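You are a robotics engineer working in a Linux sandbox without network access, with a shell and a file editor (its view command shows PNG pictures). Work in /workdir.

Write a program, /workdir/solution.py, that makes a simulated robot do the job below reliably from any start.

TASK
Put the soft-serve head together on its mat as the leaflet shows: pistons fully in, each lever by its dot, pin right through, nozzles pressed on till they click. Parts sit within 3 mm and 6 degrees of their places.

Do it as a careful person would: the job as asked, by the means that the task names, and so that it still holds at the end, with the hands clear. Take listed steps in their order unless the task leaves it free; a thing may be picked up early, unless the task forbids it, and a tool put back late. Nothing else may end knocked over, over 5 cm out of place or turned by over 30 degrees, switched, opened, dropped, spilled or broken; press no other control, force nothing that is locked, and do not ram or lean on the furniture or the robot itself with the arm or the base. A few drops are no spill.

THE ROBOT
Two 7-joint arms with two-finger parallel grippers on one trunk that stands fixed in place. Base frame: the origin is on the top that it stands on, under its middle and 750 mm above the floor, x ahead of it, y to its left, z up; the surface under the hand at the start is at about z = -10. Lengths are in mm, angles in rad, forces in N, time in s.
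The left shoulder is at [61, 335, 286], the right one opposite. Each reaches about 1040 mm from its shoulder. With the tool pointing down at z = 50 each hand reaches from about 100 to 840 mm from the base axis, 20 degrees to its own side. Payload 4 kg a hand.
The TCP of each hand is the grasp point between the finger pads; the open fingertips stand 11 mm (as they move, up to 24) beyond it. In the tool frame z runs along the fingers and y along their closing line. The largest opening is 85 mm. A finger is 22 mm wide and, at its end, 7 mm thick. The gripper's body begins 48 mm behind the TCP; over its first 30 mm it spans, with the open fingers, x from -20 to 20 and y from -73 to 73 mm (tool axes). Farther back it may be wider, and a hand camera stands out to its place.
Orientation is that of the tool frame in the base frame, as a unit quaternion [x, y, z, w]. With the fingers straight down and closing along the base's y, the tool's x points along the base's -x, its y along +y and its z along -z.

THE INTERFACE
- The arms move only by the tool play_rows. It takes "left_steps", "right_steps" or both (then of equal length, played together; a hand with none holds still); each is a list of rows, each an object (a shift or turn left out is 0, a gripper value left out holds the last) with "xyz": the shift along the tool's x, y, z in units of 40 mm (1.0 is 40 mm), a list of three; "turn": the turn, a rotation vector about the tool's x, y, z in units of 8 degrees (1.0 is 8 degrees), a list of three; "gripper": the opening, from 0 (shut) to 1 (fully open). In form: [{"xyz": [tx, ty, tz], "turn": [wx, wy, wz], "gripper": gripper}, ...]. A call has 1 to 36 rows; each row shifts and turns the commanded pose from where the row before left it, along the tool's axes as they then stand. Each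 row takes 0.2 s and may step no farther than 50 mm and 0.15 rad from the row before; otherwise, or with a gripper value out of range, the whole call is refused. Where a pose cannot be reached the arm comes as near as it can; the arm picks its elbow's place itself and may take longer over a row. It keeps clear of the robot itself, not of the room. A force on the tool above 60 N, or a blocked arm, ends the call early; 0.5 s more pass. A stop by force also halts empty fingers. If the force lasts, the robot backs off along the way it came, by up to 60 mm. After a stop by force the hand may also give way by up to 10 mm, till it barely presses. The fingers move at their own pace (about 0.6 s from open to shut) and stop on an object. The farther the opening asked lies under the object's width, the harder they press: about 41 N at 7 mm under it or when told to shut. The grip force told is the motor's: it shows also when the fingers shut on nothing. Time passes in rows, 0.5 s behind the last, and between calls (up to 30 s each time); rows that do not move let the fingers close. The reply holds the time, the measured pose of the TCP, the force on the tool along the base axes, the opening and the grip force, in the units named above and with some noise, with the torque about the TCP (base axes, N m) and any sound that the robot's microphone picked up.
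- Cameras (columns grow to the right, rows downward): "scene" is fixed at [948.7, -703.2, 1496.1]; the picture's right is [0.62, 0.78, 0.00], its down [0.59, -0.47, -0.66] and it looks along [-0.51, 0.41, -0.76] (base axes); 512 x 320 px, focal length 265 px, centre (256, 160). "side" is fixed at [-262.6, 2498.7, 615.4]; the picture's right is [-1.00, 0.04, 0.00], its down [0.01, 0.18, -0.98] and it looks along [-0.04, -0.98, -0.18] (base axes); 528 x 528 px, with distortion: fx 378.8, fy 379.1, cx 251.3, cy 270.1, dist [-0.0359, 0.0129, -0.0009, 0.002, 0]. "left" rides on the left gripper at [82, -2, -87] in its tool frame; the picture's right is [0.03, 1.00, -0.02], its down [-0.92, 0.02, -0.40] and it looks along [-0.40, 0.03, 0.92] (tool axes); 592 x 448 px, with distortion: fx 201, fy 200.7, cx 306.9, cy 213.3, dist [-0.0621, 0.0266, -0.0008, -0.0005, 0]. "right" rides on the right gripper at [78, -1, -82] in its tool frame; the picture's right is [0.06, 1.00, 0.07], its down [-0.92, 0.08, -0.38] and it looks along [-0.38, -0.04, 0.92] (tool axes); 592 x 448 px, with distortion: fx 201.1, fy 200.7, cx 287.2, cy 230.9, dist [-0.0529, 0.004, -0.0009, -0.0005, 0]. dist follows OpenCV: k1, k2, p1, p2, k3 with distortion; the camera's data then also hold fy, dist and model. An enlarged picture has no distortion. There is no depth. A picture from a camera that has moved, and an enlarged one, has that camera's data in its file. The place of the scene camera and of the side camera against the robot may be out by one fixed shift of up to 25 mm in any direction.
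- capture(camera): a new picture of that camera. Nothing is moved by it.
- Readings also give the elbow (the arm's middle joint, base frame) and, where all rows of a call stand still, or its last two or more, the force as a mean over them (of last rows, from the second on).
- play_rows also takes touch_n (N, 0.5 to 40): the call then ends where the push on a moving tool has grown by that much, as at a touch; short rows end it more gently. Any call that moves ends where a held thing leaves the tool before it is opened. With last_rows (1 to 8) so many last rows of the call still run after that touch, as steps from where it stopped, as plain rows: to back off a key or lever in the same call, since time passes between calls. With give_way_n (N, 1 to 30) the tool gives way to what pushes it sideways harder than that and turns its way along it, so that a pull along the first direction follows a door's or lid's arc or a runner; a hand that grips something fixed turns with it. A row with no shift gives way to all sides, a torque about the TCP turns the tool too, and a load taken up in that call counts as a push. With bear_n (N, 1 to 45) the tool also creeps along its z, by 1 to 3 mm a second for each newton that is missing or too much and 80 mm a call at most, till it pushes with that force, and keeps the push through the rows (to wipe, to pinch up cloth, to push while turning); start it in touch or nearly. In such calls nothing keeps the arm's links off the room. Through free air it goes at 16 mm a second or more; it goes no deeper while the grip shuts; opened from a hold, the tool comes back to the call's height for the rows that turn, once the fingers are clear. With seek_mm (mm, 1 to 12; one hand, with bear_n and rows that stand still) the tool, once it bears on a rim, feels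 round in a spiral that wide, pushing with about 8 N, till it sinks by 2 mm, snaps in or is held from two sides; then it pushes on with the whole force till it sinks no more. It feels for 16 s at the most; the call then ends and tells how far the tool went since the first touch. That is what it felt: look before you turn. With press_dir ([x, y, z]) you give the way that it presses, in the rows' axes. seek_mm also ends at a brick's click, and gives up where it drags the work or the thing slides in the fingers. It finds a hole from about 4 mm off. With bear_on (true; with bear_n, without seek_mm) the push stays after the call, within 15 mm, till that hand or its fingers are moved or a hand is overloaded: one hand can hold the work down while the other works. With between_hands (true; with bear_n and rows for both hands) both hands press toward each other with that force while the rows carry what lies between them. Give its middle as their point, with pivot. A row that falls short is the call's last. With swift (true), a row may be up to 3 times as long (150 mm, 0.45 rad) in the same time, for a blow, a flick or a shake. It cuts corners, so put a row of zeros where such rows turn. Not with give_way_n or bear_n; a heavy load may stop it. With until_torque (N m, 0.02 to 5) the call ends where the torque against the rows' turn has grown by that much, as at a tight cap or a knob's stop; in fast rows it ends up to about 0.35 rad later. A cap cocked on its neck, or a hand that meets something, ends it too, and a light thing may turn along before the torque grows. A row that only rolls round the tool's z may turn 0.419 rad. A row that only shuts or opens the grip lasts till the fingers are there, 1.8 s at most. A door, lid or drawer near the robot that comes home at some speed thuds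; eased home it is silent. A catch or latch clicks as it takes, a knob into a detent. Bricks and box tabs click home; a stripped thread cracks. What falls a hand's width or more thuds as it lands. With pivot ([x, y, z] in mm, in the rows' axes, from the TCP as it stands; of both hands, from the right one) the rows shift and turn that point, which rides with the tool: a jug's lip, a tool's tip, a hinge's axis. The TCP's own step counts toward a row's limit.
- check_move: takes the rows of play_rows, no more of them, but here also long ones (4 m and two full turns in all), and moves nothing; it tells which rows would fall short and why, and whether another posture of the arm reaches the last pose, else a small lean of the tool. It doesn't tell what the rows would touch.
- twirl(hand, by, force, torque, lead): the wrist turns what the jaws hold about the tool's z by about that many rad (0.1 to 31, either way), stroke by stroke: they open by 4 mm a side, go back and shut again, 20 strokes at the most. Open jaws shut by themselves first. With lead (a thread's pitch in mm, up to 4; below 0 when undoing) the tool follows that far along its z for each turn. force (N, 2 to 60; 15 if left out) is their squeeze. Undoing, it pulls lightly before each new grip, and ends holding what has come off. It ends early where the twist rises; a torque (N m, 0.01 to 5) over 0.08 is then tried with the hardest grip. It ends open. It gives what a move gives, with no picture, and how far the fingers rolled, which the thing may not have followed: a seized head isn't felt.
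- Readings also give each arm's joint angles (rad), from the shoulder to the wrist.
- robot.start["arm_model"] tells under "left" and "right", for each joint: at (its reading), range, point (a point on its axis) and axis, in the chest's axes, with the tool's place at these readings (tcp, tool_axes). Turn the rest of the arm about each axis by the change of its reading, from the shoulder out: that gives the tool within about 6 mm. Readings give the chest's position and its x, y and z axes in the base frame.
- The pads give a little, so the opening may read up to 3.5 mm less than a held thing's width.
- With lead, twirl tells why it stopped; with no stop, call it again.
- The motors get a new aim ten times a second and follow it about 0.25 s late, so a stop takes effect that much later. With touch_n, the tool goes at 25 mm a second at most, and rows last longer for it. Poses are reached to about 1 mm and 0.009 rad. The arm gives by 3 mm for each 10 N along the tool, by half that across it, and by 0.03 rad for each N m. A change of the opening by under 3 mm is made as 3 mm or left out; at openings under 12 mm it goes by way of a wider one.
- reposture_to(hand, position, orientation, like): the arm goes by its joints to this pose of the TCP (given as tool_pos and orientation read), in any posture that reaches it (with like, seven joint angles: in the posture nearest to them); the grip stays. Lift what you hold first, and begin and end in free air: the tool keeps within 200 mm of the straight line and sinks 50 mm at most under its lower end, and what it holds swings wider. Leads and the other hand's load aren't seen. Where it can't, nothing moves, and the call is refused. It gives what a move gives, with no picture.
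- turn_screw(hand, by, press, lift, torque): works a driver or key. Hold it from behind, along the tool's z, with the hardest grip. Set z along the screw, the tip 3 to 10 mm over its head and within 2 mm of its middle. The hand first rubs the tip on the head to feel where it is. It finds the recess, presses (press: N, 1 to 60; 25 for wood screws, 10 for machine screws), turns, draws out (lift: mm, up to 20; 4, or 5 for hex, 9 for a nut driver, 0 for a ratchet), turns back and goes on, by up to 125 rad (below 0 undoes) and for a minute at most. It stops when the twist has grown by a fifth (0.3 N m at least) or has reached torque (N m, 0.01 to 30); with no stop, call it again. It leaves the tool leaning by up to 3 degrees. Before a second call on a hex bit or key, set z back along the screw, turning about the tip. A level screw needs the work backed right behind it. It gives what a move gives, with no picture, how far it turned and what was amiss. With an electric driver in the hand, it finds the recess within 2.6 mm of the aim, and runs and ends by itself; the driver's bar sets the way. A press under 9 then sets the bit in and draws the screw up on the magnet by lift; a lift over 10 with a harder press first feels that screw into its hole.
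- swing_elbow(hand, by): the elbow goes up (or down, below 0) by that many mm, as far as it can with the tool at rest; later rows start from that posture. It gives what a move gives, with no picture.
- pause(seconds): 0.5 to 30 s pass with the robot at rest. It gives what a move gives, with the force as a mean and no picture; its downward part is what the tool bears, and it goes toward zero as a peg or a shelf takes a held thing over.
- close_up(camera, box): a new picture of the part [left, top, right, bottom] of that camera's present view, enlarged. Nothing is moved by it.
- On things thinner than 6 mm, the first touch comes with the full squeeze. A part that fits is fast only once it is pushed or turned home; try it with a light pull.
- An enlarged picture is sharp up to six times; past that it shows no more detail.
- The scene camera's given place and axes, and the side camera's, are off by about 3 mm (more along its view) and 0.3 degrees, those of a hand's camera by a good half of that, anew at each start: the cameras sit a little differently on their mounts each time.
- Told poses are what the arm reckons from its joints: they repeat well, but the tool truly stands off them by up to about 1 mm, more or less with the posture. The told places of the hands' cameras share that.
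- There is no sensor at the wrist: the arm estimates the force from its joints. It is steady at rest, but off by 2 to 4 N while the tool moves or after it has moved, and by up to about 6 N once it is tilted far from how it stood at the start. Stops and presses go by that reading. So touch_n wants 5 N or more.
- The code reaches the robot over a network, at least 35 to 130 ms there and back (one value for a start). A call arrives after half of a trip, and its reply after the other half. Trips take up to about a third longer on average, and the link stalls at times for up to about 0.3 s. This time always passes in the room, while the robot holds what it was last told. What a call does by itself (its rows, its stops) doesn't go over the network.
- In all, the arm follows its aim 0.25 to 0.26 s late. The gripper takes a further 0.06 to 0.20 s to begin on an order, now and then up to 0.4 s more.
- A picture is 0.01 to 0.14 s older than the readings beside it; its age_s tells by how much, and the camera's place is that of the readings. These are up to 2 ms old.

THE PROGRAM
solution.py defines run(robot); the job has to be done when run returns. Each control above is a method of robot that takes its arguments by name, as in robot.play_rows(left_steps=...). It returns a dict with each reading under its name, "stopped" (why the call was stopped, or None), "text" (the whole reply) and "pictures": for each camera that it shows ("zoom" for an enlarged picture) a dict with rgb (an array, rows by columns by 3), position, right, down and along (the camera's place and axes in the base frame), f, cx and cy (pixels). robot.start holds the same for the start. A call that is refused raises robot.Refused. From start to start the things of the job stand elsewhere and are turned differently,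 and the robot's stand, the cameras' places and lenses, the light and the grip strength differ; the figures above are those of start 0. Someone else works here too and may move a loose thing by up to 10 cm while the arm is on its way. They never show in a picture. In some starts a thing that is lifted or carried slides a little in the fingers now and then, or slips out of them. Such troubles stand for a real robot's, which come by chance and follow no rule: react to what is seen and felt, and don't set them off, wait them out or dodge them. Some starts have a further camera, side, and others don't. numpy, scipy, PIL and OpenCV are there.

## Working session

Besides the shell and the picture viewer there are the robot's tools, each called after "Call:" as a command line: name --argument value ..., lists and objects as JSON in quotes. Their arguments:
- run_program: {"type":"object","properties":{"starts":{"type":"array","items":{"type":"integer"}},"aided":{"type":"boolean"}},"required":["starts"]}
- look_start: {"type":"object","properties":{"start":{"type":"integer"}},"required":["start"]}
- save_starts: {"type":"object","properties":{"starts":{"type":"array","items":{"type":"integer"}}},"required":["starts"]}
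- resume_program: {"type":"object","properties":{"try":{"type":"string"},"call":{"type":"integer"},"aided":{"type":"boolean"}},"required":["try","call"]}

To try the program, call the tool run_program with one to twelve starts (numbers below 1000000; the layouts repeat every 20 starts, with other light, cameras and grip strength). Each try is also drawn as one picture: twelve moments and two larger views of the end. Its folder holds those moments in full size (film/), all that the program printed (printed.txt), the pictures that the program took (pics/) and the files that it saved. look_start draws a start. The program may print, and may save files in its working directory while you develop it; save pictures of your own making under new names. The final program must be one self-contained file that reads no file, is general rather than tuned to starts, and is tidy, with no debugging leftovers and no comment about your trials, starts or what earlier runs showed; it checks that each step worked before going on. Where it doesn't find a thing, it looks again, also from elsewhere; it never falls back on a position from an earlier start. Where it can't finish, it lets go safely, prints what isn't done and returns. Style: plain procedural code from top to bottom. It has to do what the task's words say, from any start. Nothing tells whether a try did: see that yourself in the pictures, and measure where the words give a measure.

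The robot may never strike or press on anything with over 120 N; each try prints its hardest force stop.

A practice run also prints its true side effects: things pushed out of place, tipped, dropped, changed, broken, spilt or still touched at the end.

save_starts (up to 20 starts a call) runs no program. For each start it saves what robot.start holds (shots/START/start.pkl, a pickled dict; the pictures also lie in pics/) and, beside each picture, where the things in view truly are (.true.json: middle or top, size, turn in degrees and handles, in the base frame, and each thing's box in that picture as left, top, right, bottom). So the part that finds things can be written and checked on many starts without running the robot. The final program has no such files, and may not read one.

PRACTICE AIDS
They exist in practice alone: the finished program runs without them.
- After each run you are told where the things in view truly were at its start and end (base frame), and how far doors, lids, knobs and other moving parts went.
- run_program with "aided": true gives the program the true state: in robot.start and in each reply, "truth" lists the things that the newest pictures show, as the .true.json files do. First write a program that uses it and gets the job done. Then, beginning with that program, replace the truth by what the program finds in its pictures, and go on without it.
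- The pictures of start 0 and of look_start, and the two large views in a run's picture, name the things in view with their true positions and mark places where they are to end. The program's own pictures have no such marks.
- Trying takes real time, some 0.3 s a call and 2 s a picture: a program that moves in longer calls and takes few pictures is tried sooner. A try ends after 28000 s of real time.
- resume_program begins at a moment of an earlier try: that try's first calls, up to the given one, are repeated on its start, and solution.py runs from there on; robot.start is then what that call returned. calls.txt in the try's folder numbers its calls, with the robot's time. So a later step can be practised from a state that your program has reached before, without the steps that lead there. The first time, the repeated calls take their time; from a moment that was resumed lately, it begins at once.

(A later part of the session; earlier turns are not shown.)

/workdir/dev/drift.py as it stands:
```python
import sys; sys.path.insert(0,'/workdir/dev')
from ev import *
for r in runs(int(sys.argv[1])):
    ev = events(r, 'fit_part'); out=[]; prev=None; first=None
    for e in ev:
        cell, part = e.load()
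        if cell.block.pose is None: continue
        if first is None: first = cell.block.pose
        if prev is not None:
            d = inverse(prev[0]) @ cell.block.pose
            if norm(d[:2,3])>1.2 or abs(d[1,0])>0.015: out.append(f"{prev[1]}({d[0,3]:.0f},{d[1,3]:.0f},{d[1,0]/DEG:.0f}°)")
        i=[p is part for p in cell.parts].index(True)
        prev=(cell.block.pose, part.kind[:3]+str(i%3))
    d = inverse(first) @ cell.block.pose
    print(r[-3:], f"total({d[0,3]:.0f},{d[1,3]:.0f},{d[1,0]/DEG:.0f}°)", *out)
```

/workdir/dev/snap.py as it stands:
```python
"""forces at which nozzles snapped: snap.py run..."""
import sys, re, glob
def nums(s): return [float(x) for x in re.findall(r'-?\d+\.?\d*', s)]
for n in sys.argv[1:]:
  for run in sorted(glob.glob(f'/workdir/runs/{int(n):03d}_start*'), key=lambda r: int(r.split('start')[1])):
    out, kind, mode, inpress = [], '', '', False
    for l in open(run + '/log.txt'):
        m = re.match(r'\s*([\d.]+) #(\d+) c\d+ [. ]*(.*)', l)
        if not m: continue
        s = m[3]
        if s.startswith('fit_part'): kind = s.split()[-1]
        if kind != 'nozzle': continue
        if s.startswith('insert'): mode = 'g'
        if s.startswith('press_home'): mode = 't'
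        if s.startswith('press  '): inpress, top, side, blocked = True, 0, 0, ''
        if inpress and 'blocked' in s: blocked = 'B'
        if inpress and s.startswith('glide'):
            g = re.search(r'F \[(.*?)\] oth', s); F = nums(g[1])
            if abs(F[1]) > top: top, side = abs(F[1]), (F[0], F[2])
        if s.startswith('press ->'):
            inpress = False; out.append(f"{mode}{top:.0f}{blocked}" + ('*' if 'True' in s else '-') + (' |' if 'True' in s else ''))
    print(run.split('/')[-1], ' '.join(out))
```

Call:
run_program --starts '[182,183,192,180,163,201,204,205,206,208,209,210]' --aided true

```text
start 182: the program ran to its end; ended at 933 s after 578 calls; force stops 0; side effects: none; picture: runs/033_start182/film.png
truly, at the start (base frame, mm): piston middle [757.0, 359.0, 27.0], turned -9.0 degrees; piston middle [677.0, 371.0, 27.0], turned -9.0 degrees; piston middle [598.0, 383.0, 27.0], turned -9.0 degrees; pivot pin middle [694.0, 485.0, 27.0], turned -99.0 degrees; brown lever middle [495.0, -116.0, 17.0], turned -167.0 degrees; yellow lever middle [613.0, -177.0, 17.0], turned 103.0 degrees; pink lever middle [607.0, -117.0, 60.0], turned -7.0 degrees; air bleed stopper middle [683.0, -243.0, 28.0], turned -42.0 degrees; air bleed stopper middle [587.0, -246.0, 28.0], turned -60.0 degrees; star nozzle middle [696.0, -73.0, 29.0], turned 71.0 degrees; star nozzle middle [616.0, -64.0, 29.0], turned -6.0 degrees; star nozzle middle [536.0, -55.0, 29.0], turned 76.0 degrees; tea cup middle [242.0, 956.0, 214.0], turned 113.0 degrees; soft-serve head leaflet middle [347.0, 276.0, 131.0], turned 76.0 degrees; lever drying board middle [605.0, -134.0, 20.0], turned 84.0 degrees; dispenser block middle [609.0, 128.0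, 40.0], turned -7.0 degrees
truly, at the end (base frame, mm): piston middle [667.0, 146.0, 29.0], turned -6.0 degrees; piston middle [612.0, 152.0, 29.0], turned -7.0 degrees; piston middle [557.0, 159.0, 29.0], turned -7.0 degrees; pivot pin middle [620.0, 163.0, 67.0], turned -97.0 degrees; brown lever middle [558.0, 173.0, 87.0], turned -7.0 degrees; yellow lever middle [614.0, 166.0, 87.0], turned -7.0 degrees; pink lever middle [669.0, 160.0, 87.0], turned -6.0 degrees; air bleed stopper middle [635.0, 115.0, 53.0], turned -36.0 degrees; air bleed stopper middle [580.0, 122.0, 53.0], turned -33.0 degrees; star nozzle middle [548.0, 90.0, 30.0], turned -8.0 degrees; star nozzle middle [659.0, 77.0, 30.0], turned -7.0 degrees; star nozzle middle [604.0, 84.0, 30.0], turned -7.0 degrees; piston drying board middle [684.0, 408.0, 14.0], turned 81.0 degrees; soft-serve head leaflet middle [347.0, 276.0, 131.0], turned 76.0 degrees; dispenser block middle [609.0, 128.0, 40.0], turned -7.0 degrees; rubber bar mat middle [612.0, 149.0, 1.0], turned 83.0 degrees
The head is put together.

start 183: the program ran to its end; ended at 932 s after 555 calls; force stops 0; side effects: none; picture: runs/033_start183/film.png
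truly, at the start (base frame, mm): piston middle [705.0, 427.0, 22.0], turned 155.0 degrees; piston middle [635.0, 459.0, 22.0], turned 155.0 degrees; piston middle [566.0, 491.0, 22.0], turned 155.0 degrees; pivot pin middle [680.0, 559.0, 22.0], turned -115.0 degrees; brown lever middle [492.0, -126.0, 13.0], turned 53.0 degrees; yellow lever middle [699.0, -213.0, 10.0], turned 46.0 degrees; pink lever middle [620.0, -91.0, 55.0], turned -13.0 degrees; air bleed stopper middle [745.0, -195.0, 12.0], turned -76.0 degrees; air bleed stopper middle [480.0, -200.0, 12.0], turned -67.0 degrees; star nozzle middle [708.0, -33.0, 24.0], turned -89.0 degrees; star nozzle middle [633.0, -17.0, 24.0], turned -13.0 degrees; star nozzle middle [559.0, 0.0, 24.0], turned -73.0 degrees; soft-serve head leaflet middle [312.0, 196.0, 127.0], turned 84.0 degrees; dispenser block middle [591.0, 168.0, 35.0], turned -3.0 degrees; lever drying board middle [622.0, -83.0, 15.0], turned 77.0 degrees; rubber bar mat middle [592.0, 188.0, -2.0], turned 87.0 degrees
truly, at the end (base frame, mm): piston middle [645.0, 187.0, 24.0], turned -3.0 degrees; piston middle [592.0, 190.0, 24.0], turned -3.0 degrees; piston middle [539.0, 193.0, 24.0], turned -3.0 degrees; pivot pin middle [599.0, 201.0, 60.0], turned -93.0 degrees; brown lever middle [540.0, 208.0, 79.0], turned -3.0 degrees; yellow lever middle [592.0, 205.0, 79.0], turned -5.0 degrees; pink lever middle [645.0, 201.0, 79.0], turned -3.0 degrees; air bleed stopper middle [617.0, 157.0, 47.0], turned -43.0 degrees; air bleed stopper middle [563.0, 159.0, 47.0], turned -67.0 degrees; star nozzle middle [588.0, 124.0, 25.0], turned -3.0 degrees; star nozzle middle [641.0, 122.0, 25.0], turned -3.0 degrees; star nozzle middle [535.0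, 127.0, 25.0], turned -4.0 degrees; piston drying board middle [650.0, 491.0, 9.0], turned 65.0 degrees; dispenser block middle [590.0, 167.0, 35.0], turned -3.0 degrees; rubber bar mat middle [592.0, 188.0, -2.0], turned 87.0 degrees; soft-serve head leaflet middle [312.0, 196.0, 127.0], turned 84.0 degrees
truly, parts that move: brown cake box lid turns from 90 (shut) to 0 (open) degrees: 0 at the start, 0 to 0 on the way, 0 at the end
the piston slipped out of the fingers
The head is put together.

start 192: the program ran to its end; ended at 1194 s after 670 calls; force stops 0; side effects: none; picture: runs/033_start192/film.png
truly, at the start (base frame, mm): piston middle [646.0, 112.0, 22.0], turned -4.0 degrees; piston middle [570.0, 118.0, 22.0], turned -4.0 degrees; piston middle [493.0, 124.0, 22.0], turned -3.0 degrees; pivot pin middle [578.0, 229.0, 22.0], turned -94.0 degrees; brown lever middle [450.0, -434.0, 10.0], turned 5.0 degrees; yellow lever middle [674.0, -490.0, 13.0], turned 176.0 degrees; pink lever middle [552.0, -448.0, 13.0], turned 93.0 degrees; air bleed stopper middle [707.0, -404.0, 23.0], turned 131.0 degrees; air bleed stopper middle [664.0, -453.0, 23.0], turned -147.0 degrees; star nozzle middle [665.0, -336.0, 24.0], turned -58.0 degrees; star nozzle middle [588.0, -329.0, 24.0], turned -5.0 degrees; star nozzle middle [518.0, -315.0, 24.0], turned -107.0 degrees; lever drying board middle [585.0, -396.0, 15.0], turned 85.0 degrees; piston drying board middle [573.0, 154.0, 10.0], turned 86.0 degrees; dispenser block middle [553.0, -138.0, 36.0], turned -2.0 degrees; soft-serve head leaflet middle [283.0, -121.0, 127.0], turned 84.0 degrees
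truly, at the end (base frame, mm): piston middle [617.0, -125.0, 25.0], turned -5.0 degrees; piston middle [564.0, -121.0, 25.0], turned -5.0 degrees; piston middle [511.0, -116.0, 25.0], turned -5.0 degrees; pivot pin middle [571.0, -110.0, 61.0], turned -95.0 degrees; brown lever middle [513.0, -102.0, 80.0], turned -5.0 degrees; yellow lever middle [565.0, -106.0, 80.0], turned -6.0 degrees; pink lever middle [619.0, -111.0, 80.0], turned -6.0 degrees; air bleed stopper middle [588.0, -156.0, 47.0], turned 36.0 degrees; air bleed stopper middle [535.0, -151.0, 47.0], turned 21.0 degrees; star nozzle middle [612.0, -192.0, 25.0], turned -5.0 degrees; star nozzle middle [558.0, -187.0, 25.0], turned -5.0 degrees; star nozzle middle [505.0, -182.0, 25.0], turned -5.0 degrees; lever drying board middle [576.0, -395.0, 15.0], turned 84.0 degrees; tea cup middle [108.0, 651.0, 210.0], turned 118.0 degrees; dispenser block middle [562.0, -144.0, 36.0], turned -5.0 degrees; piston drying board middle [573.0, 154.0, 10.0], turned 86.0 degrees
truly, parts that move: brown cake box right side turns from 90 (shut) to 0 (open) degrees: 0 at the start, 0 to 0 on the way, 0 at the end; brown cake box lid flap turns from 90 (shut) to 0 (open) degrees: 0 at the start, 0 to 0 on the way, 0 at the end; brown cake box lid turns from 90 (shut) to 0 (open) degrees: 0 at the start, 0 to 0 on the way, 0 at the end
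the piston slipped out of the fingers
the yellow lever doesn't sit in the fingers as thought
the yellow lever doesn't sit in the fingers as thought
the pink lever is no longer where it lay
the pink lever has slid in the fingers
the pin slipped out of the fingers
The head is put together.

start 180: the program ran to its end; ended at 1413 s after 771 calls; force stops 0; side effects: none; picture: runs/033_start180/film.png
truly, at the start (base frame, mm): piston middle [423.0, 436.0, 16.0], turned 57.0 degrees; piston middle [384.0, 376.0, 16.0], turned -123.0 degrees; piston middle [345.0, 316.0, 16.0], turned -123.0 degrees; pivot pin middle [297.0, 431.0, 16.0], turned -33.0 degrees; brown lever middle [654.0, -183.0, 3.0], turned -63.0 degrees; yellow lever middle [836.0, -92.0, 0.0], turned 137.0 degrees; pink lever middle [641.0, -113.0, 17.0], turned 0.0 degrees; air bleed stopper middle [771.0, 23.0, 17.0], turned -102.0 degrees; air bleed stopper middle [713.0, -128.0, 17.0], turned -39.0 degrees; star nozzle middle [703.0, 49.0, 18.0], turned 27.0 degrees; star nozzle middle [639.0, 17.0, 18.0], turned -25.0 degrees; star nozzle middle [575.0, -16.0, 18.0], turned -90.0 degrees; soft-serve head leaflet middle [288.0, -30.0, 123.0], turned 129.0 degrees; piston drying board middle [356.0, 394.0, 4.0], turned 147.0 degrees; dispenser block middle [508.0, 138.0, 29.0], turned 34.0 degrees; rubber bar mat middle [496.0, 155.0, -7.0], turned 124.0 degrees
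truly, at the end (base frame, mm): piston middle [466.0, 113.0, 19.0], turned 51.0 degrees; piston middle [497.0, 152.0, 19.0], turned 51.0 degrees; piston middle [528.0, 190.0, 19.0], turned 52.0 degrees; pivot pin middle [493.0, 162.0, 52.0], turned -38.0 degrees; brown lever middle [456.0, 120.0, 70.0], turned 51.0 degrees; yellow lever middle [487.0, 159.0, 70.0], turned 52.0 degrees; pink lever middle [518.0, 199.0, 70.0], turned 51.0 degrees; air bleed stopper middle [537.0, 152.0, 40.0], turned 37.0 degrees; air bleed stopper middle [506.0, 113.0, 40.0], turned 172.0 degrees; star nozzle middle [577.0, 152.0, 19.0], turned -128.0 degrees; star nozzle middle [546.0, 113.0, 19.0], turned 52.0 degrees; star nozzle middle [515.0, 74.0, 19.0], turned 52.0 degrees; piston drying board middle [356.0, 394.0, 4.0], turned 147.0 degrees; blue napkin middle [275.0, -458.0, 7.0], its own corners [[397.0, -472.0, -9.0], [357.0, -387.0, -9.0], [183.0, -504.0, -9.0], [329.0, -508.0, 15.0]], 25% lying open; dispenser block middle [515.0, 138.0, 29.0], turned 52.0 degrees; rubber bar mat middle [496.0, 155.0, -7.0], turned 124.0 degrees
the nozzle is no longer where it lay
the nozzle didn't come between the fingers
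the nozzle slipped out of the fingers
The head is put together.

start 163: the program ran to its end; ended at 980 s after 630 calls; force stops 0; side effects: none; picture: runs/033_start163/film.png
truly, at the start (base frame, mm): piston middle [705.0, 426.0, 22.0], turned 155.0 degrees; piston middle [635.0, 459.0, 22.0], turned 155.0 degrees; piston middle [566.0, 491.0, 22.0], turned 155.0 degrees; pivot pin middle [680.0, 559.0, 22.0], turned -115.0 degrees; brown lever middle [492.0, -128.0, 13.0], turned 53.0 degrees; yellow lever middle [697.0, -217.0, 10.0], turned 33.0 degrees; pink lever middle [620.0, -91.0, 55.0], turned -13.0 degrees; air bleed stopper middle [745.0, -196.0, 12.0], turned -76.0 degrees; air bleed stopper middle [480.0, -200.0, 12.0], turned -67.0 degrees; star nozzle middle [708.0, -33.0, 24.0], turned -89.0 degrees; star nozzle middle [633.0, -17.0, 24.0], turned -13.0 degrees; star nozzle middle [559.0, 0.0, 24.0], turned -73.0 degrees; soft-serve head leaflet middle [312.0, 195.0, 127.0], turned 84.0 degrees; lever drying board middle [622.0, -83.0, 15.0], turned 77.0 degrees; dispenser block middle [591.0, 168.0, 35.0], turned -3.0 degrees; rubber bar mat middle [592.0, 188.0, -2.0], turned 87.0 degrees
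truly, at the end (base frame, mm): piston middle [647.0, 177.0, 24.0], turned -7.0 degrees; piston middle [595.0, 183.0, 24.0], turned -7.0 degrees; piston middle [542.0, 189.0, 24.0], turned -7.0 degrees; pivot pin middle [602.0, 194.0, 60.0], turned -97.0 degrees; brown lever middle [544.0, 203.0, 79.0], turned -6.0 degrees; yellow lever middle [596.0, 198.0, 79.0], turned -7.0 degrees; pink lever middle [649.0, 191.0, 79.0], turned -6.0 degrees; air bleed stopper middle [618.0, 147.0, 47.0], turned 16.0 degrees; air bleed stopper middle [565.0, 153.0, 47.0], turned -66.0 degrees; star nozzle middle [534.0, 124.0, 25.0], turned -7.0 degrees; star nozzle middle [640.0, 112.0, 25.0], turned -7.0 degrees; star nozzle middle [587.0, 118.0, 25.0], turned -7.0 degrees; piston drying board middle [650.0, 491.0, 9.0], turned 65.0 degrees; rubber bar mat middle [595.0, 186.0, -2.0], turned 88.0 degrees; soft-serve head leaflet middle [312.0, 195.0, 127.0], turned 84.0 degrees; dispenser block middle [592.0, 160.0, 35.0], turned -7.0 degrees
The head is put together.

start 201: the program ran to its end; ended at 1149 s after 630 calls; force stops 0; side effects: head right was pushed out of place; picture: runs/033_start201/film.png
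truly, at the start (base frame, mm): piston middle [608.0, 169.0, 25.0], turned 161.0 degrees; piston middle [542.0, 191.0, 25.0], turned 161.0 degrees; piston middle [476.0, 213.0, 25.0], turned 161.0 degrees; pivot pin middle [573.0, 286.0, 25.0], turned -109.0 degrees; brown lever middle [448.0, -390.0, 14.0], turned -13.0 degrees; yellow lever middle [645.0, -476.0, 16.0], turned -118.0 degrees; pink lever middle [578.0, -493.0, 57.0], turned 147.0 degrees; air bleed stopper middle [471.0, -455.0, 25.0], turned 33.0 degrees; air bleed stopper middle [591.0, -421.0, 25.0], turned -22.0 degrees; star nozzle middle [652.0, -351.0, 26.0], turned -99.0 degrees; star nozzle middle [586.0, -340.0, 26.0], turned 167.0 degrees; star nozzle middle [513.0, -325.0, 26.0], turned 79.0 degrees; lever drying board middle [570.0, -399.0, 18.0], turned 77.0 degrees; soft-serve head leaflet middle [267.0, -54.0, 132.0], turned 99.0 degrees; dispenser block middle [551.0, -119.0, 38.0], turned 1.0 degrees; rubber bar mat middle [551.0, -99.0, 3.0], turned 91.0 degrees
truly, at the end (base frame, mm): piston middle [602.0, -100.0, 28.0], turned 177.0 degrees; piston middle [554.0, -96.0, 28.0], turned 177.0 degrees; piston middle [506.0, -93.0, 28.0], turned -3.0 degrees; pivot pin middle [560.0, -88.0, 61.0], turned -93.0 degrees; brown lever middle [506.0, -81.0, 78.0], turned -3.0 degrees; yellow lever middle [554.0, -84.0, 78.0], turned -3.0 degrees; pink lever middle [603.0, -88.0, 78.0], turned -4.0 degrees; air bleed stopper middle [576.0, -128.0, 49.0], turned -144.0 degrees; air bleed stopper middle [529.0, -125.0, 49.0], turned 124.0 degrees; star nozzle middle [502.0, -155.0, 29.0], turned -2.0 degrees; star nozzle middle [599.0, -161.0, 29.0], turned -5.0 degrees; star nozzle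 middle [550.0, -158.0, 29.0], turned -5.0 degrees; lever drying board middle [570.0, -399.0, 18.0], turned 77.0 degrees; piston drying board middle [579.0, 311.0, 13.0], turned 64.0 degrees
truly, parts that move: brown cake box lid flap turns from 90 (shut) to 0 (open) degrees: 0 at the start, 0 to 0 on the way, 0 at the end; brown cake box lid turns from 90 (shut) to 0 (open) degrees: 0 at the start, 0 to 0 on the way, 0 at the end; brown cake box right lid wing turns from 90 (shut) to 0 (open) degrees: 0 at the start, 0 to 0 on the way, 0 at the end; brown cake box back wall turns from 90 (shut) to 0 (open) degrees: -0 at the start, -0 to -0 on the way, -0 at the end; brown cake box right side turns from 90 (shut) to 0 (open) degrees: 0 at the start, 0 to 0 on the way, 0 at the end
the piston didn't come between the fingers
the piston is no longer where it lay
the pin is no longer where it lay
The head is put together.

start 204: the program ran to its end; ended at 899 s after 554 calls; force stops 0; side effects: none; picture: runs/033_start204/film.png
truly, at the start (base frame, mm): piston middle [786.0, 341.0, 20.0], turned 175.0 degrees; piston middle [710.0, 359.0, 20.0], turned -7.0 degrees; piston middle [635.0, 368.0, 20.0], turned 173.0 degrees; pivot pin middle [722.0, 469.0, 20.0], turned -97.0 degrees; brown lever middle [529.0, -192.0, 10.0], turned -49.0 degrees; yellow lever middle [679.0, -238.0, 11.0], turned 174.0 degrees; pink lever middle [585.0, -155.0, 10.0], turned 175.0 degrees; air bleed stopper middle [561.0, -232.0, 22.0], turned 38.0 degrees; air bleed stopper middle [502.0, -104.0, 20.0], turned -179.0 degrees; star nozzle middle [715.0, -106.0, 21.0], turned 78.0 degrees; star nozzle middle [636.0, -94.0, 21.0], turned -21.0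 degrees; star nozzle middle [562.0, -74.0, 21.0], turned -20.0 degrees; soft-serve head leaflet middle [331.0, 141.0, 125.0], turned 76.0 degrees; dispenser block middle [604.0, 105.0, 33.0], turned -10.0 degrees; rubber bar mat middle [608.0, 127.0, -5.0], turned 80.0 degrees; lever drying board middle [621.0, -160.0, 13.0], turned 75.0 degrees
truly, at the end (base frame, mm): piston middle [662.0, 123.0, 22.0], turned -9.0 degrees; piston middle [557.0, 140.0, 22.0], turned -9.0 degrees; piston middle [610.0, 131.0, 22.0], turned -9.0 degrees; pivot pin middle [617.0, 142.0, 58.0], turned -99.0 degrees; brown lever middle [559.0, 154.0, 77.0], turned -10.0 degrees; yellow lever middle [612.0, 145.0, 77.0], turned -9.0 degrees; pink lever middle [664.0, 137.0, 77.0], turned -9.0 degrees; air bleed stopper middle [578.0, 103.0, 45.0], turned -153.0 degrees; air bleed stopper middle [631.0, 95.0, 45.0], turned 141.0 degrees; star nozzle middle [547.0, 74.0, 22.0], turned -9.0 degrees; star nozzle middle [599.0, 65.0, 22.0], turned -11.0 degrees; star nozzle middle [652.0, 58.0, 23.0], turned -9.0 degrees; piston drying board middle [715.0, 395.0, 7.0], turned 83.0 degrees; lever drying board middle [621.0, -159.0, 13.0], turned 75.0 degrees; soft-serve head leaflet middle [331.0, 141.0, 125.0], turned 76.0 degrees
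The head is put together.

start 205: the program ran to its end; ended at 848 s after 512 calls; force stops 0; side effects: none; picture: runs/033_start205/film.png
truly, at the start (base frame, mm): piston middle [609.0, 226.0, 24.0], turned 165.0 degrees; piston middle [535.0, 246.0, 24.0], turned -15.0 degrees; piston middle [464.0, 265.0, 24.0], turned 165.0 degrees; pivot pin middle [563.0, 350.0, 24.0], turned -105.0 degrees; brown lever middle [549.0, -286.0, 26.0], turned 130.0 degrees; yellow lever middle [735.0, -398.0, 5.0], turned -46.0 degrees; pink lever middle [600.0, -299.0, 15.0], turned -147.0 degrees; air bleed stopper middle [540.0, -416.0, 25.0], turned 160.0 degrees; air bleed stopper middle [766.0, -256.0, 15.0], turned -73.0 degrees; star nozzle middle [682.0, -205.0, 26.0], turned -79.0 degrees; star nozzle middle [609.0, -222.0, 26.0], turned -62.0 degrees; star nozzle middle [536.0, -239.0, 26.0], turned -43.0 degrees; soft-serve head leaflet middle [303.0, -109.0, 130.0], turned 110.0 degrees; lever drying board middle [627.0, -286.0, 17.0], turned 103.0 degrees; piston drying board middle [545.0, 279.0, 12.0], turned 75.0 degrees; dispenser block middle [566.0, -40.0, 37.0], turned 9.0 degrees
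truly, at the end (base frame, mm): piston middle [615.0, -20.0, 27.0], turned 10.0 degrees; piston middle [512.0, -38.0, 27.0], turned 10.0 degrees; piston middle [563.0, -29.0, 27.0], turned 10.0 degrees; pivot pin middle [567.0, -17.0, 62.0], turned -80.0 degrees; brown lever middle [510.0, -25.0, 80.0], turned 10.0 degrees; yellow lever middle [561.0, -16.0, 80.0], turned 8.0 degrees; pink lever middle [612.0, -6.0, 80.0], turned 12.0 degrees; air bleed stopper middle [543.0, -65.0, 49.0], turned 140.0 degrees; air bleed stopper middle [594.0, -56.0, 49.0], turned -140.0 degrees; star nozzle middle [524.0, -102.0, 27.0], turned 12.0 degrees; star nozzle middle [574.0, -93.0, 27.0], turned 9.0 degrees; star nozzle middle [625.0, -84.0, 27.0], turned 8.0 degrees; piston drying board middle [545.0, 280.0, 12.0], turned 75.0 degrees; lever drying board middle [627.0, -286.0, 17.0], turned 103.0 degrees
The head is put together.

start 206: the program ran to its end; ended at 2119 s after 902 calls; force stops 0; side effects: head piston on the floor; picture: runs/033_start206/film.png
truly, at the start (base frame, mm): piston middle [618.0, 229.0, 22.0], turned 176.0 degrees; piston middle [548.0, 234.0, 22.0], turned 176.0 degrees; piston middle [478.0, 238.0, 22.0], turned 176.0 degrees; pivot pin middle [553.0, 333.0, 22.0], turned -94.0 degrees; brown lever middle [552.0, -359.0, 13.0], turned -78.0 degrees; yellow lever middle [758.0, -303.0, 10.0], turned -174.0 degrees; pink lever middle [629.0, -329.0, 52.0], turned 6.0 degrees; air bleed stopper middle [524.0, -427.0, 22.0], turned 26.0 degrees; air bleed stopper middle [722.0, -421.0, 13.0], turned -156.0 degrees; star nozzle middle [690.0, -253.0, 23.0], turned -163.0 degrees; star nozzle middle [619.0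, -261.0, 23.0], turned -51.0 degrees; star nozzle middle [549.0, -267.0, 23.0], turned -98.0 degrees; piston drying board middle [550.0, 266.0, 10.0], turned 86.0 degrees; soft-serve head leaflet middle [289.0, -34.0, 129.0], turned 98.0 degrees; dispenser block middle [570.0, -64.0, 35.0], turned 6.0 degrees; rubber bar mat middle [568.0, -42.0, 0.0], turned 96.0 degrees
truly, at the end (base frame, mm): piston middle [958.0, -29.0, -733.0], turned 129.0 degrees; piston middle [567.0, -43.0, 25.0], turned 7.0 degrees; piston middle [520.0, -49.0, 25.0], turned 7.0 degrees; pivot pin middle [551.0, 334.0, 22.0], turned -95.0 degrees; brown lever middle [552.0, -359.0, 13.0], turned -78.0 degrees; yellow lever middle [758.0, -303.0, 10.0], turned -174.0 degrees; pink lever middle [629.0, -329.0, 52.0], turned 6.0 degrees; air bleed stopper middle [524.0, -427.0, 22.0], turned 26.0 degrees; air bleed stopper middle [722.0, -421.0, 13.0], turned -156.0 degrees; star nozzle middle [690.0, -253.0, 23.0], turned -163.0 degrees; star nozzle middle [619.0, -261.0, 23.0], turned -51.0 degrees; star nozzle middle [549.0, -267.0, 23.0], turned -98.0 degrees; lever drying board middle [628.0, -321.0, 15.0], turned 96.0 degrees; piston drying board middle [547.0, 267.0, 10.0], turned 86.0 degrees
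the piston didn't come between the fingers
the piston slipped out of the fingers
the piston lies where the fingers can't get at it
the piston is not to be seen
the piston is no longer where it lay
the piston lies where the fingers can't get at it
the piston is not to be seen
the piston is not to be seen
the piston is no longer where it lay
the piston lies where the fingers can't get at it
the piston lies where the fingers can't get at it
the piston is no longer where it lay
the piston lies where the fingers can't get at it
Not done: piston, nozzle, nozzle, nozzle, stopper, stopper, brown lever, yellow lever, pink lever, pin

start 208: the program ran to its end; ended at 928 s after 568 calls; force stops 0; side effects: none; picture: runs/033_start208/film.png
truly, at the start (base frame, mm): piston middle [495.0, 268.0, 23.0], turned 14.0 degrees; piston middle [425.0, 250.0, 23.0], turned -166.0 degrees; piston middle [354.0, 232.0, 23.0], turned -166.0 degrees; pivot pin middle [398.0, 352.0, 23.0], turned -76.0 degrees; brown lever middle [460.0, -367.0, 14.0], turned 100.0 degrees; yellow lever middle [701.0, -312.0, 11.0], turned -126.0 degrees; pink lever middle [612.0, -368.0, 57.0], turned -155.0 degrees; air bleed stopper middle [530.0, -357.0, 24.0], turned 167.0 degrees; air bleed stopper middle [692.0, -376.0, 14.0], turned 148.0 degrees; star nozzle middle [602.0, -208.0, 25.0], turned 21.0 degrees; star nozzle middle [533.0, -235.0, 25.0], turned 21.0 degrees; star nozzle middle [465.0, -262.0, 25.0], turned 21.0 degrees; piston drying board middle [416.0, 283.0, 11.0], turned 104.0 degrees; dispenser block middle [482.0, -49.0, 36.0], turned 10.0 degrees; soft-serve head leaflet middle [197.0, -31.0, 130.0], turned 105.0 degrees; lever drying board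 middle [559.0, -293.0, 16.0], turned 111.0 degrees
truly, at the end (base frame, mm): piston middle [530.0, -19.0, 26.0], turned 8.0 degrees; piston middle [480.0, -25.0, 26.0], turned 8.0 degrees; piston middle [429.0, -32.0, 26.0], turned 8.0 degrees; pivot pin middle [484.0, -14.0, 60.0], turned -82.0 degrees; brown lever middle [428.0, -19.0, 79.0], turned 7.0 degrees; yellow lever middle [478.0, -12.0, 79.0], turned 9.0 degrees; pink lever middle [528.0, -5.0, 79.0], turned 8.0 degrees; air bleed stopper middle [459.0, -60.0, 48.0], turned -128.0 degrees; air bleed stopper middle [508.0, -53.0, 48.0], turned 156.0 degrees; star nozzle middle [538.0, -81.0, 27.0], turned 7.0 degrees; star nozzle middle [488.0, -88.0, 27.0], turned 7.0 degrees; star nozzle middle [438.0, -95.0, 27.0], turned 8.0 degrees; lever drying board middle [558.0, -293.0, 16.0], turned 112.0 degrees; piston drying board middle [416.0, 284.0, 11.0], turned 104.0 degrees
truly, parts that move: brown cake box lid flap turns from 90 (shut) to 0 (open) degrees: 0 at the start, 0 to 0 on the way, 0 at the end
The head is put together.

start 209: the program ran to its end; ended at 996 s after 573 calls; force stops 0; side effects: none; picture: runs/033_start209/film.png
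truly, at the start (base frame, mm): piston middle [652.0, 182.0, 22.0], turned 161.0 degrees; piston middle [579.0, 207.0, 22.0], turned 161.0 degrees; piston middle [506.0, 233.0, 22.0], turned 161.0 degrees; pivot pin middle [614.0, 312.0, 22.0], turned -109.0 degrees; brown lever middle [565.0, -398.0, 13.0], turned -156.0 degrees; yellow lever middle [713.0, -403.0, 24.0], turned -157.0 degrees; pink lever middle [628.0, -353.0, 20.0], turned 10.0 degrees; air bleed stopper middle [502.0, -429.0, 23.0], turned 160.0 degrees; air bleed stopper middle [653.0, -346.0, 13.0], turned 157.0 degrees; star nozzle middle [656.0, -288.0, 24.0], turned -117.0 degrees; star nozzle middle [579.0, -303.0, 24.0], turned 10.0 degrees; star nozzle middle [503.0, -317.0, 24.0], turned 2.0 degrees; lever drying board middle [594.0, -369.0, 15.0], turned 100.0 degrees; soft-serve head leaflet middle [273.0, -111.0, 127.0], turned 97.0 degrees; dispenser block middle [553.0, -97.0, 36.0], turned 3.0 degrees; rubber bar mat middle [552.0, -76.0, -3.0], turned 93.0 degrees
truly, at the end (base frame, mm): piston middle [606.0, -76.0, 24.0], turned 2.0 degrees; piston middle [552.0, -79.0, 24.0], turned -178.0 degrees; piston middle [498.0, -81.0, 24.0], turned 3.0 degrees; pivot pin middle [558.0, -67.0, 61.0], turned -87.0 degrees; brown lever middle [498.0, -66.0, 80.0], turned 2.0 degrees; yellow lever middle [551.0, -64.0, 80.0], turned 2.0 degrees; pink lever middle [605.0, -62.0, 80.0], turned 2.0 degrees; air bleed stopper middle [527.0, -113.0, 47.0], turned 55.0 degrees; air bleed stopper middle [581.0, -111.0, 47.0], turned -150.0 degrees; star nozzle middle [609.0, -143.0, 25.0], turned 3.0 degrees; star nozzle middle [501.0, -148.0, 25.0], turned 3.0 degrees; star nozzle middle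 [555.0, -146.0, 25.0], turned 2.0 degrees; lever drying board middle [594.0, -369.0, 15.0], turned 100.0 degrees; piston drying board middle [590.0, 241.0, 9.0], turned 71.0 degrees
truly, parts that move: brown cake box inner wall turns from 90 (shut) to 0 (open) degrees: 0 at the start, 0 to 0 on the way, 0 at the end
the piston slipped out of the fingers
The head is put together.

start 210: the program ran to its end; ended at 1000 s after 574 calls; force stops 0; side effects: none; picture: runs/033_start210/film.png
truly, at the start (base frame, mm): piston middle [670.0, 210.0, 26.0], turned 175.0 degrees; piston middle [595.0, 216.0, 26.0], turned 175.0 degrees; piston middle [518.0, 222.0, 26.0], turned -5.0 degrees; pivot pin middle [602.0, 324.0, 26.0], turned -95.0 degrees; brown lever middle [583.0, -403.0, 17.0], turned -143.0 degrees; yellow lever middle [757.0, -433.0, 17.0], turned -94.0 degrees; pink lever middle [651.0, -378.0, 43.0], turned 106.0 degrees; air bleed stopper middle [787.0, -384.0, 26.0], turned 122.0 degrees; air bleed stopper middle [608.0, -359.0, 26.0], turned -169.0 degrees; star nozzle middle [782.0, -319.0, 27.0], turned -91.0 degrees; star nozzle middle [712.0, -291.0, 27.0], turned -23.0 degrees; star nozzle middle [644.0, -262.0, 27.0], turned 54.0 degrees; piston drying board middle [597.0, 251.0, 13.0], turned 85.0 degrees; soft-serve head leaflet middle [364.0, -157.0, 131.0], turned 103.0 degrees; dispenser block middle [631.0, -58.0, 39.0], turned 6.0 degrees; rubber bar mat middle [629.0, -38.0, 2.0], turned 96.0 degrees
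truly, at the end (base frame, mm): piston middle [681.0, -30.0, 29.0], turned 6.0 degrees; piston middle [629.0, -34.0, 28.0], turned 6.0 degrees; piston middle [577.0, -40.0, 29.0], turned 6.0 degrees; pivot pin middle [634.0, -23.0, 64.0], turned -85.0 degrees; brown lever middle [576.0, -26.0, 83.0], turned 5.0 degrees; yellow lever middle [628.0, -21.0, 83.0], turned 5.0 degrees; pink lever middle [680.0, -16.0, 83.0], turned 5.0 degrees; air bleed stopper middle [659.0, -64.0, 51.0], turned -161.0 degrees; air bleed stopper middle [606.0, -69.0, 51.0], turned 43.0 degrees; star nozzle middle [583.0, -104.0, 29.0], turned 6.0 degrees; star nozzle middle [635.0, -100.0, 29.0], turned 5.0 degrees; star nozzle middle [687.0, -94.0, 29.0], turned 5.0 degrees; lever drying board middle [689.0, -352.0, 19.0], turned 67.0 degrees; piston drying board middle [597.0, 251.0, 13.0], turned 85.0 degrees; soft-serve head leaflet middle [364.0, -157.0, 131.0], turned 103.0 degrees; blue napkin middle [146.0, -475.0, 16.0], its own corners [[247.0, -545.0, -1.0], [252.0, -451.0, -1.0], [43.0, -473.0, -1.0], [170.0, -545.0, 23.0]], 25% lying open
The head is put together.
```

```bash
cd /workdir && cat dev/lg.py; grep -n -E "LOSE|TEXT|REFUSED" runs/033_start201/log.txt | cut -c1-220 | head -30
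```

```text
"""compact view of a log: lg.py run from to"""
import sys, re, glob
run = glob.glob(f'/workdir/runs/*{sys.argv[1]}')[0] if not sys.argv[1].startswith('/') else sys.argv[1]
a, b = (int(x) for x in (sys.argv[2:4] or (0, 99999))); skip = sys.argv[4] if len(sys.argv) > 4 else 'ZZZ'
acc = []
def nums(s): return [float(x) for x in re.findall(r'-?\d+\.?\d*', s)]
def flush():
    if acc: print('   ', ' '.join(acc)); acc.clear()
def r1(s): return re.sub(r'\s+', ' ', re.sub(r'-?\d+\.\d*', lambda m: f'{float(m[0]):.1f}'.replace('-0.0', '0').replace('.0', ''), s)).replace('[ ', '[').replace(' ]', ']')
for l in open(run + '/log.txt'):
    m = re.match(r'\s*([\d.]+) #(\d+) c\d+ [. ]*(.*)', l)
    if not m: continue
    t, n, s = float(m[1]), int(m[2]), m[3]
    if not a <= n <= b or re.search(skip, s): continue
    if s.startswith(('best_push', 'aim ', 'pick_up ->')) or 'changed by as much' in s: continue
    if s.startswith('glide'):
        g = re.match(r'glide (\w)\w+ (.*?) ?(True|False) off \[(.*?)\] F \[(.*?)\] oth \[(.*?)\] (.*)', s)
        off, F, O = nums(g[4]), nums(g[5]), nums(g[6]); k = max(range(3), key=lambda i: abs(F[i]))
        p = nums(g[7]) or [0,0,0]; pos = p[2] if 'seat' in g[7] else p[k]
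        acc.append(f"{'' if g[3]=='True' else '!'}{pos:.1f}/{off[k]:.0f}/{'xyz'[k]}{F[k]:.0f}"); continue
    flush()
    if s.startswith('follow'):
        g = re.match(r'follow (.*?) (True|False) (\S+) (\[.*?\]) ?(\d*)(.*)', s); s = f"f {g[1]} {'' if g[2]=='True' else 'NO '}{g[3]} g{g[5]}" + r1(re.sub(r'moved \[.*?\] \S+deg' if g[5] != '1' else 'ZZ', '', g[6]))
    elif s.startswith(('insert', 'brace', 'search', 'enter', 'feed', 'press  ')): s = re.split(r'[{<]', s)[0][:30]
    else: s = r1(s)[:130]
    print(f'{t:.0f} #{n}', s)
flush()
35: 182.7 #74 c108 . .  REFUSED reposture_to it found no way there; nothing moved (array([ 0.91,  0.59,  0.09,  1.75,  0.68,  1.23, -2.53]), array([ 0.19,  0.6 ,  0.  ,  1.81, -1.08,  0.91,  2.16]), array([449.5, 176.5, 
70: 250.2 #108 c111 . .  LOSE the piston didn't come between the fingers
128: 357.9 #166 c122 . .  LOSE the piston is no longer where it lay
166: 447.3 #210 c135 . . . .  TEXT play_rows stopped in row 9 (left hand): the force on the tool changed by as much as was asked; the commanded pose now lies on the row's line, as far along as the tool got
209: 497.2 #249 c137 . . . .  TEXT play_rows stopped in row 6 (right hand): the force on the tool changed by as much as was asked; the commanded pose now lies on the row's line, as far along as the tool got
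217: 503.3 #255 c137 . . . .  TEXT play_rows heard: snap
244: 541.6 #282 c139 . . . .  TEXT play_rows stopped in row 6 (right hand): the force on the tool changed by as much as was asked; the commanded pose now lies on the row's line, as far along as the tool got
252: 547.8 #288 c139 . . . .  TEXT play_rows heard: snap
285: 593.7 #320 c141 . . . .  TEXT play_rows heard: snap
475: 932.7 #505 c197 . . . .  TEXT play_rows stopped in row 5 (right hand): the force on the tool changed by as much as was asked; the commanded pose now lies on the row's line, as far along as the tool got
525: 983.1 #535 c208 . .  LOSE the pin is no longer where it lay
543:1017.3 #556 c213 . .  REFUSED reposture_to it found no way there; nothing moved (array([-0.12,  0.7 ,  0.02,  1.63, -0.29,  0.61, -2.31]), array([ 0.42,  1.02, -0.33,  0.72,  0.23,  1.02,  2.55]), array([627.5, 362.4
577:1107.4 #600 c217 . . .  TEXT play_rows the right wrist leant on something, up to 9 N
578:1108.8 #601 c217 . . .  REFUSED reposture_to it found no way there; nothing moved (array([ 0.59,  0.87, -0.01,  1.15,  0.42,  1.09,  2.34]), array([ 0.59,  0.62, -0.01,  1.22,  0.42,  1.16,  2.34]), array([640.3, -71
579:1108.8 #602 c217 . . .  REFUSED reposture_to it found no way there; nothing moved (array([ 0.59,  0.87, -0.01,  1.15,  0.42,  1.09,  2.34]), array([ 0.59,  0.62, -0.01,  1.22,  0.42,  1.16,  2.34]), array([640.3, -71
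580:1108.8 #603 c217 . . .  REFUSED reposture_to it found no way there; nothing moved (array([ 0.59,  0.87, -0.01,  1.15,  0.42,  1.09,  2.34]), array([ 0.59,  0.62, -0.01,  1.22,  0.42,  1.16,  2.34]), array([640.3, -71
581:1108.8 #604 c218 . . .  REFUSED reposture_to it found no way there; nothing moved (array([ 0.59,  0.87, -0.01,  1.15,  0.42,  1.09,  2.34]), array([ 0.59,  0.62, -0.01,  1.22,  0.42,  1.16,  2.34]), array([640.3, -71
582:1108.8 #605 c218 . . .  REFUSED reposture_to it found no way there; nothing moved (array([ 0.59,  0.87, -0.01,  1.15,  0.42,  1.09,  2.34]), array([ 0.59,  0.62, -0.01,  1.22,  0.42,  1.16,  2.34]), array([640.3, -71
583:1108.8 #606 c218 . . .  REFUSED reposture_to it found no way there; nothing moved (array([ 0.59,  0.87, -0.01,  1.15,  0.42,  1.09,  2.34]), array([ 0.59,  0.75, -0.01,  1.18,  0.42,  1.12,  2.34]), array([640.3, -71
584:1108.8 #607 c218 . . .  REFUSED reposture_to it found no way there; nothing moved (array([ 0.59,  0.87, -0.01,  1.15,  0.42,  1.09,  2.34]), array([ 0.59,  0.75, -0.01,  1.18,  0.42,  1.12,  2.34]), array([640.3, -71
585:1108.8 #608 c218 . . .  REFUSED reposture_to it found no way there; nothing moved (array([ 0.59,  0.87, -0.01,  1.15,  0.42,  1.09,  2.34]), array([ 0.59,  0.62, -0.01,  1.22,  0.42,  1.16,  2.34]), array([640.3, -71
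586:1108.8 #609 c218 . . .  REFUSED reposture_to it found no way there; nothing moved (array([ 0.59,  0.87, -0.01,  1.15,  0.42,  1.09,  2.34]), array([ 0.59,  0.75, -0.01,  1.18,  0.42,  1.12,  2.34]), array([640.3, -71
587:1108.8 #610 c218 . . .  REFUSED reposture_to it found no way there; nothing moved (array([ 0.59,  0.87, -0.01,  1.15,  0.42,  1.09,  2.34]), array([ 0.59,  0.62, -0.01,  1.22,  0.42,  1.16,  2.34]), array([640.3, -71
588:1108.8 #611 c218 . . .  REFUSED reposture_to it found no way there; nothing moved (array([ 0.59,  0.87, -0.01,  1.15,  0.42,  1.09,  2.34]), array([ 0.59,  0.62, -0.01,  1.22,  0.42,  1.16,  2.34]), array([640.3, -71
589:1108.8 #612 c219 . . .  REFUSED reposture_to it found no way there; nothing moved (array([ 0.59,  0.87, -0.01,  1.15,  0.42,  1.09,  2.34]), array([ 0.59,  0.62, -0.01,  1.22,  0.42,  1.16,  2.34]), array([640.3, -71
590:1108.8 #613 c219 . . .  REFUSED reposture_to it found no way there; nothing moved (array([ 0.59,  0.87, -0.01,  1.15,  0.42,  1.09,  2.34]), array([ 0.59,  0.62, -0.01,  1.22,  0.42,  1.16,  2.34]), array([640.3, -71
591:1108.8 #614 c219 . . .  REFUSED reposture_to it found no way there; nothing moved (array([ 0.59,  0.87, -0.01,  1.15,  0.42,  1.09,  2.34]), array([ 0.59,  0.62, -0.01,  1.22,  0.42,  1.16,  2.34]), array([640.3, -71
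592:1108.8 #615 c219 . . .  REFUSED reposture_to it found no way there; nothing moved (array([ 0.59,  0.87, -0.01,  1.15,  0.42,  1.09,  2.34]), array([ 0.59,  0.62, -0.01,  1.22,  0.42,  1.16,  2.34]), array([640.3, -71
593:1108.8 #616 c219 . . .  REFUSED reposture_to it found no way there; nothing moved (array([ 0.59,  0.87, -0.01,  1.15,  0.42,  1.09,  2.34]), array([ 0.59,  0.62, -0.01,  1.22,  0.42,  1.16,  2.34]), array([640.3, -71
594:1108.8 #617 c219 . . .  REFUSED reposture_to it found no way there; nothing moved (array([ 0.59,  0.87, -0.01,  1.15,  0.42,  1.09,  2.34]), array([ 0.59,  0.62, -0.01,  1.22,  0.42,  1.16,  2.34]), array([640.3, -71
```

```bash
cd /workdir && grep -n -E "LOSE|TEXT|REFUSED" runs/033_start206/log.txt | cut -c1-220 | head -30; python dev/snap.py 33; python dev/drift.py 33
```

```text
45: 207.9 #83 c104 . . . .  TEXT play_rows stopped in row 8 (left hand): the force on the tool changed by as much as was asked; the commanded pose now lies on the row's line, as far along as the tool got
90: 278.5 #130 c107 . .  LOSE the piston didn't come between the fingers
144: 375.0 #185 c115 . .  TEXT reposture_to stopped (left hand): the held thing left the tool; the commanded pose is now the measured one
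145: 378.7 #185 c115 . .  LOSE the piston slipped out of the fingers
149: 378.7 #186 c115 . . .  TEXT reposture_to heard: thud
166: 452.4 #221 c153 . .  LOSE the piston lies where the fingers can't get at it
324: 915.3 #400 c412 . .  LOSE the piston is no longer where it lay
371:1030.4 #446 c459 . .  LOSE the piston lies where the fingers can't get at it
601:1680.3 #725 c808 . .  LOSE the piston is no longer where it lay
664:1817.0 #778 c873 . .  LOSE the piston lies where the fingers can't get at it
705:1884.8 #816 c913 . .  LOSE the piston lies where the fingers can't get at it
746:2005.3 #855 c951 . .  LOSE the piston is no longer where it lay
791:2114.4 #900 c985 . .  LOSE the piston lies where the fingers can't get at it
033_start163 g23- t33* | g40B- t26* | g25- t26* |
033_start180 g38- t33* | g35B- t30* | g30B- t29B* |
033_start182 g31* | g31* | g30B- t32* |
033_start183 g15* | g19* | g22- t33* |
033_start192 g28* | g33* | g13* |
033_start201 g32* | g36* | g38* |
033_start204 g37* | g34* | g32* |
033_start205 g32* | g30* | g37B* |
033_start206 
033_start208 g30* | g36* | g34* |
033_start209 g35- t30* | g15* | g30* |
033_start210 g29* | g32* | g31B- t31* |
163 total(2,-7,-3°) noz0(1,-5,-3°) noz2(2,-2,1°) sto0(-1,1,0°)
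180 total(4,-5,16°) noz0(0,-6,1°) noz1(-0,-6,1°) noz2(-1,-1,-0°) noz2(4,11,14°) pis2(0,-2,-0°) sto0(-1,-1,1°) sto1(2,1,1°)
182 total(0,-1,0°) pis0(0,0,1°)
183 total(-0,-1,-0°) noz2(1,-2,-1°) lev2(0,-1,0°)
192 total(6,-5,-3°) pis0(1,-2,1°) noz0(3,-1,-1°) noz1(1,-0,-1°) noz2(1,-1,-1°)
201 total(3,3,-3°) pis2(1,-1,-2°) noz0(-2,1,-1°) noz1(1,-0,0°) noz2(1,1,-1°) lev2(0,-1,0°)
204 total(1,4,1°) noz1(-0,2,1°) noz2(1,1,0°)
205 total(0,-11,1°) pis0(1,1,1°) noz0(-0,-3,-2°) noz1(0,-2,0°) noz2(-3,-7,2°) sto1(1,1,0°)
206 total(0,-0,1°) pis0(-1,0,1°) pis2(-1,0,0°)
208 total(1,0,-3°) pis2(-0,-2,-0°) noz0(1,1,-1°) noz2(1,1,0°)
209 total(-0,-5,-1°) noz0(0,-2,-2°) noz2(0,-3,2°)
210 total(1,1,-1°)
```

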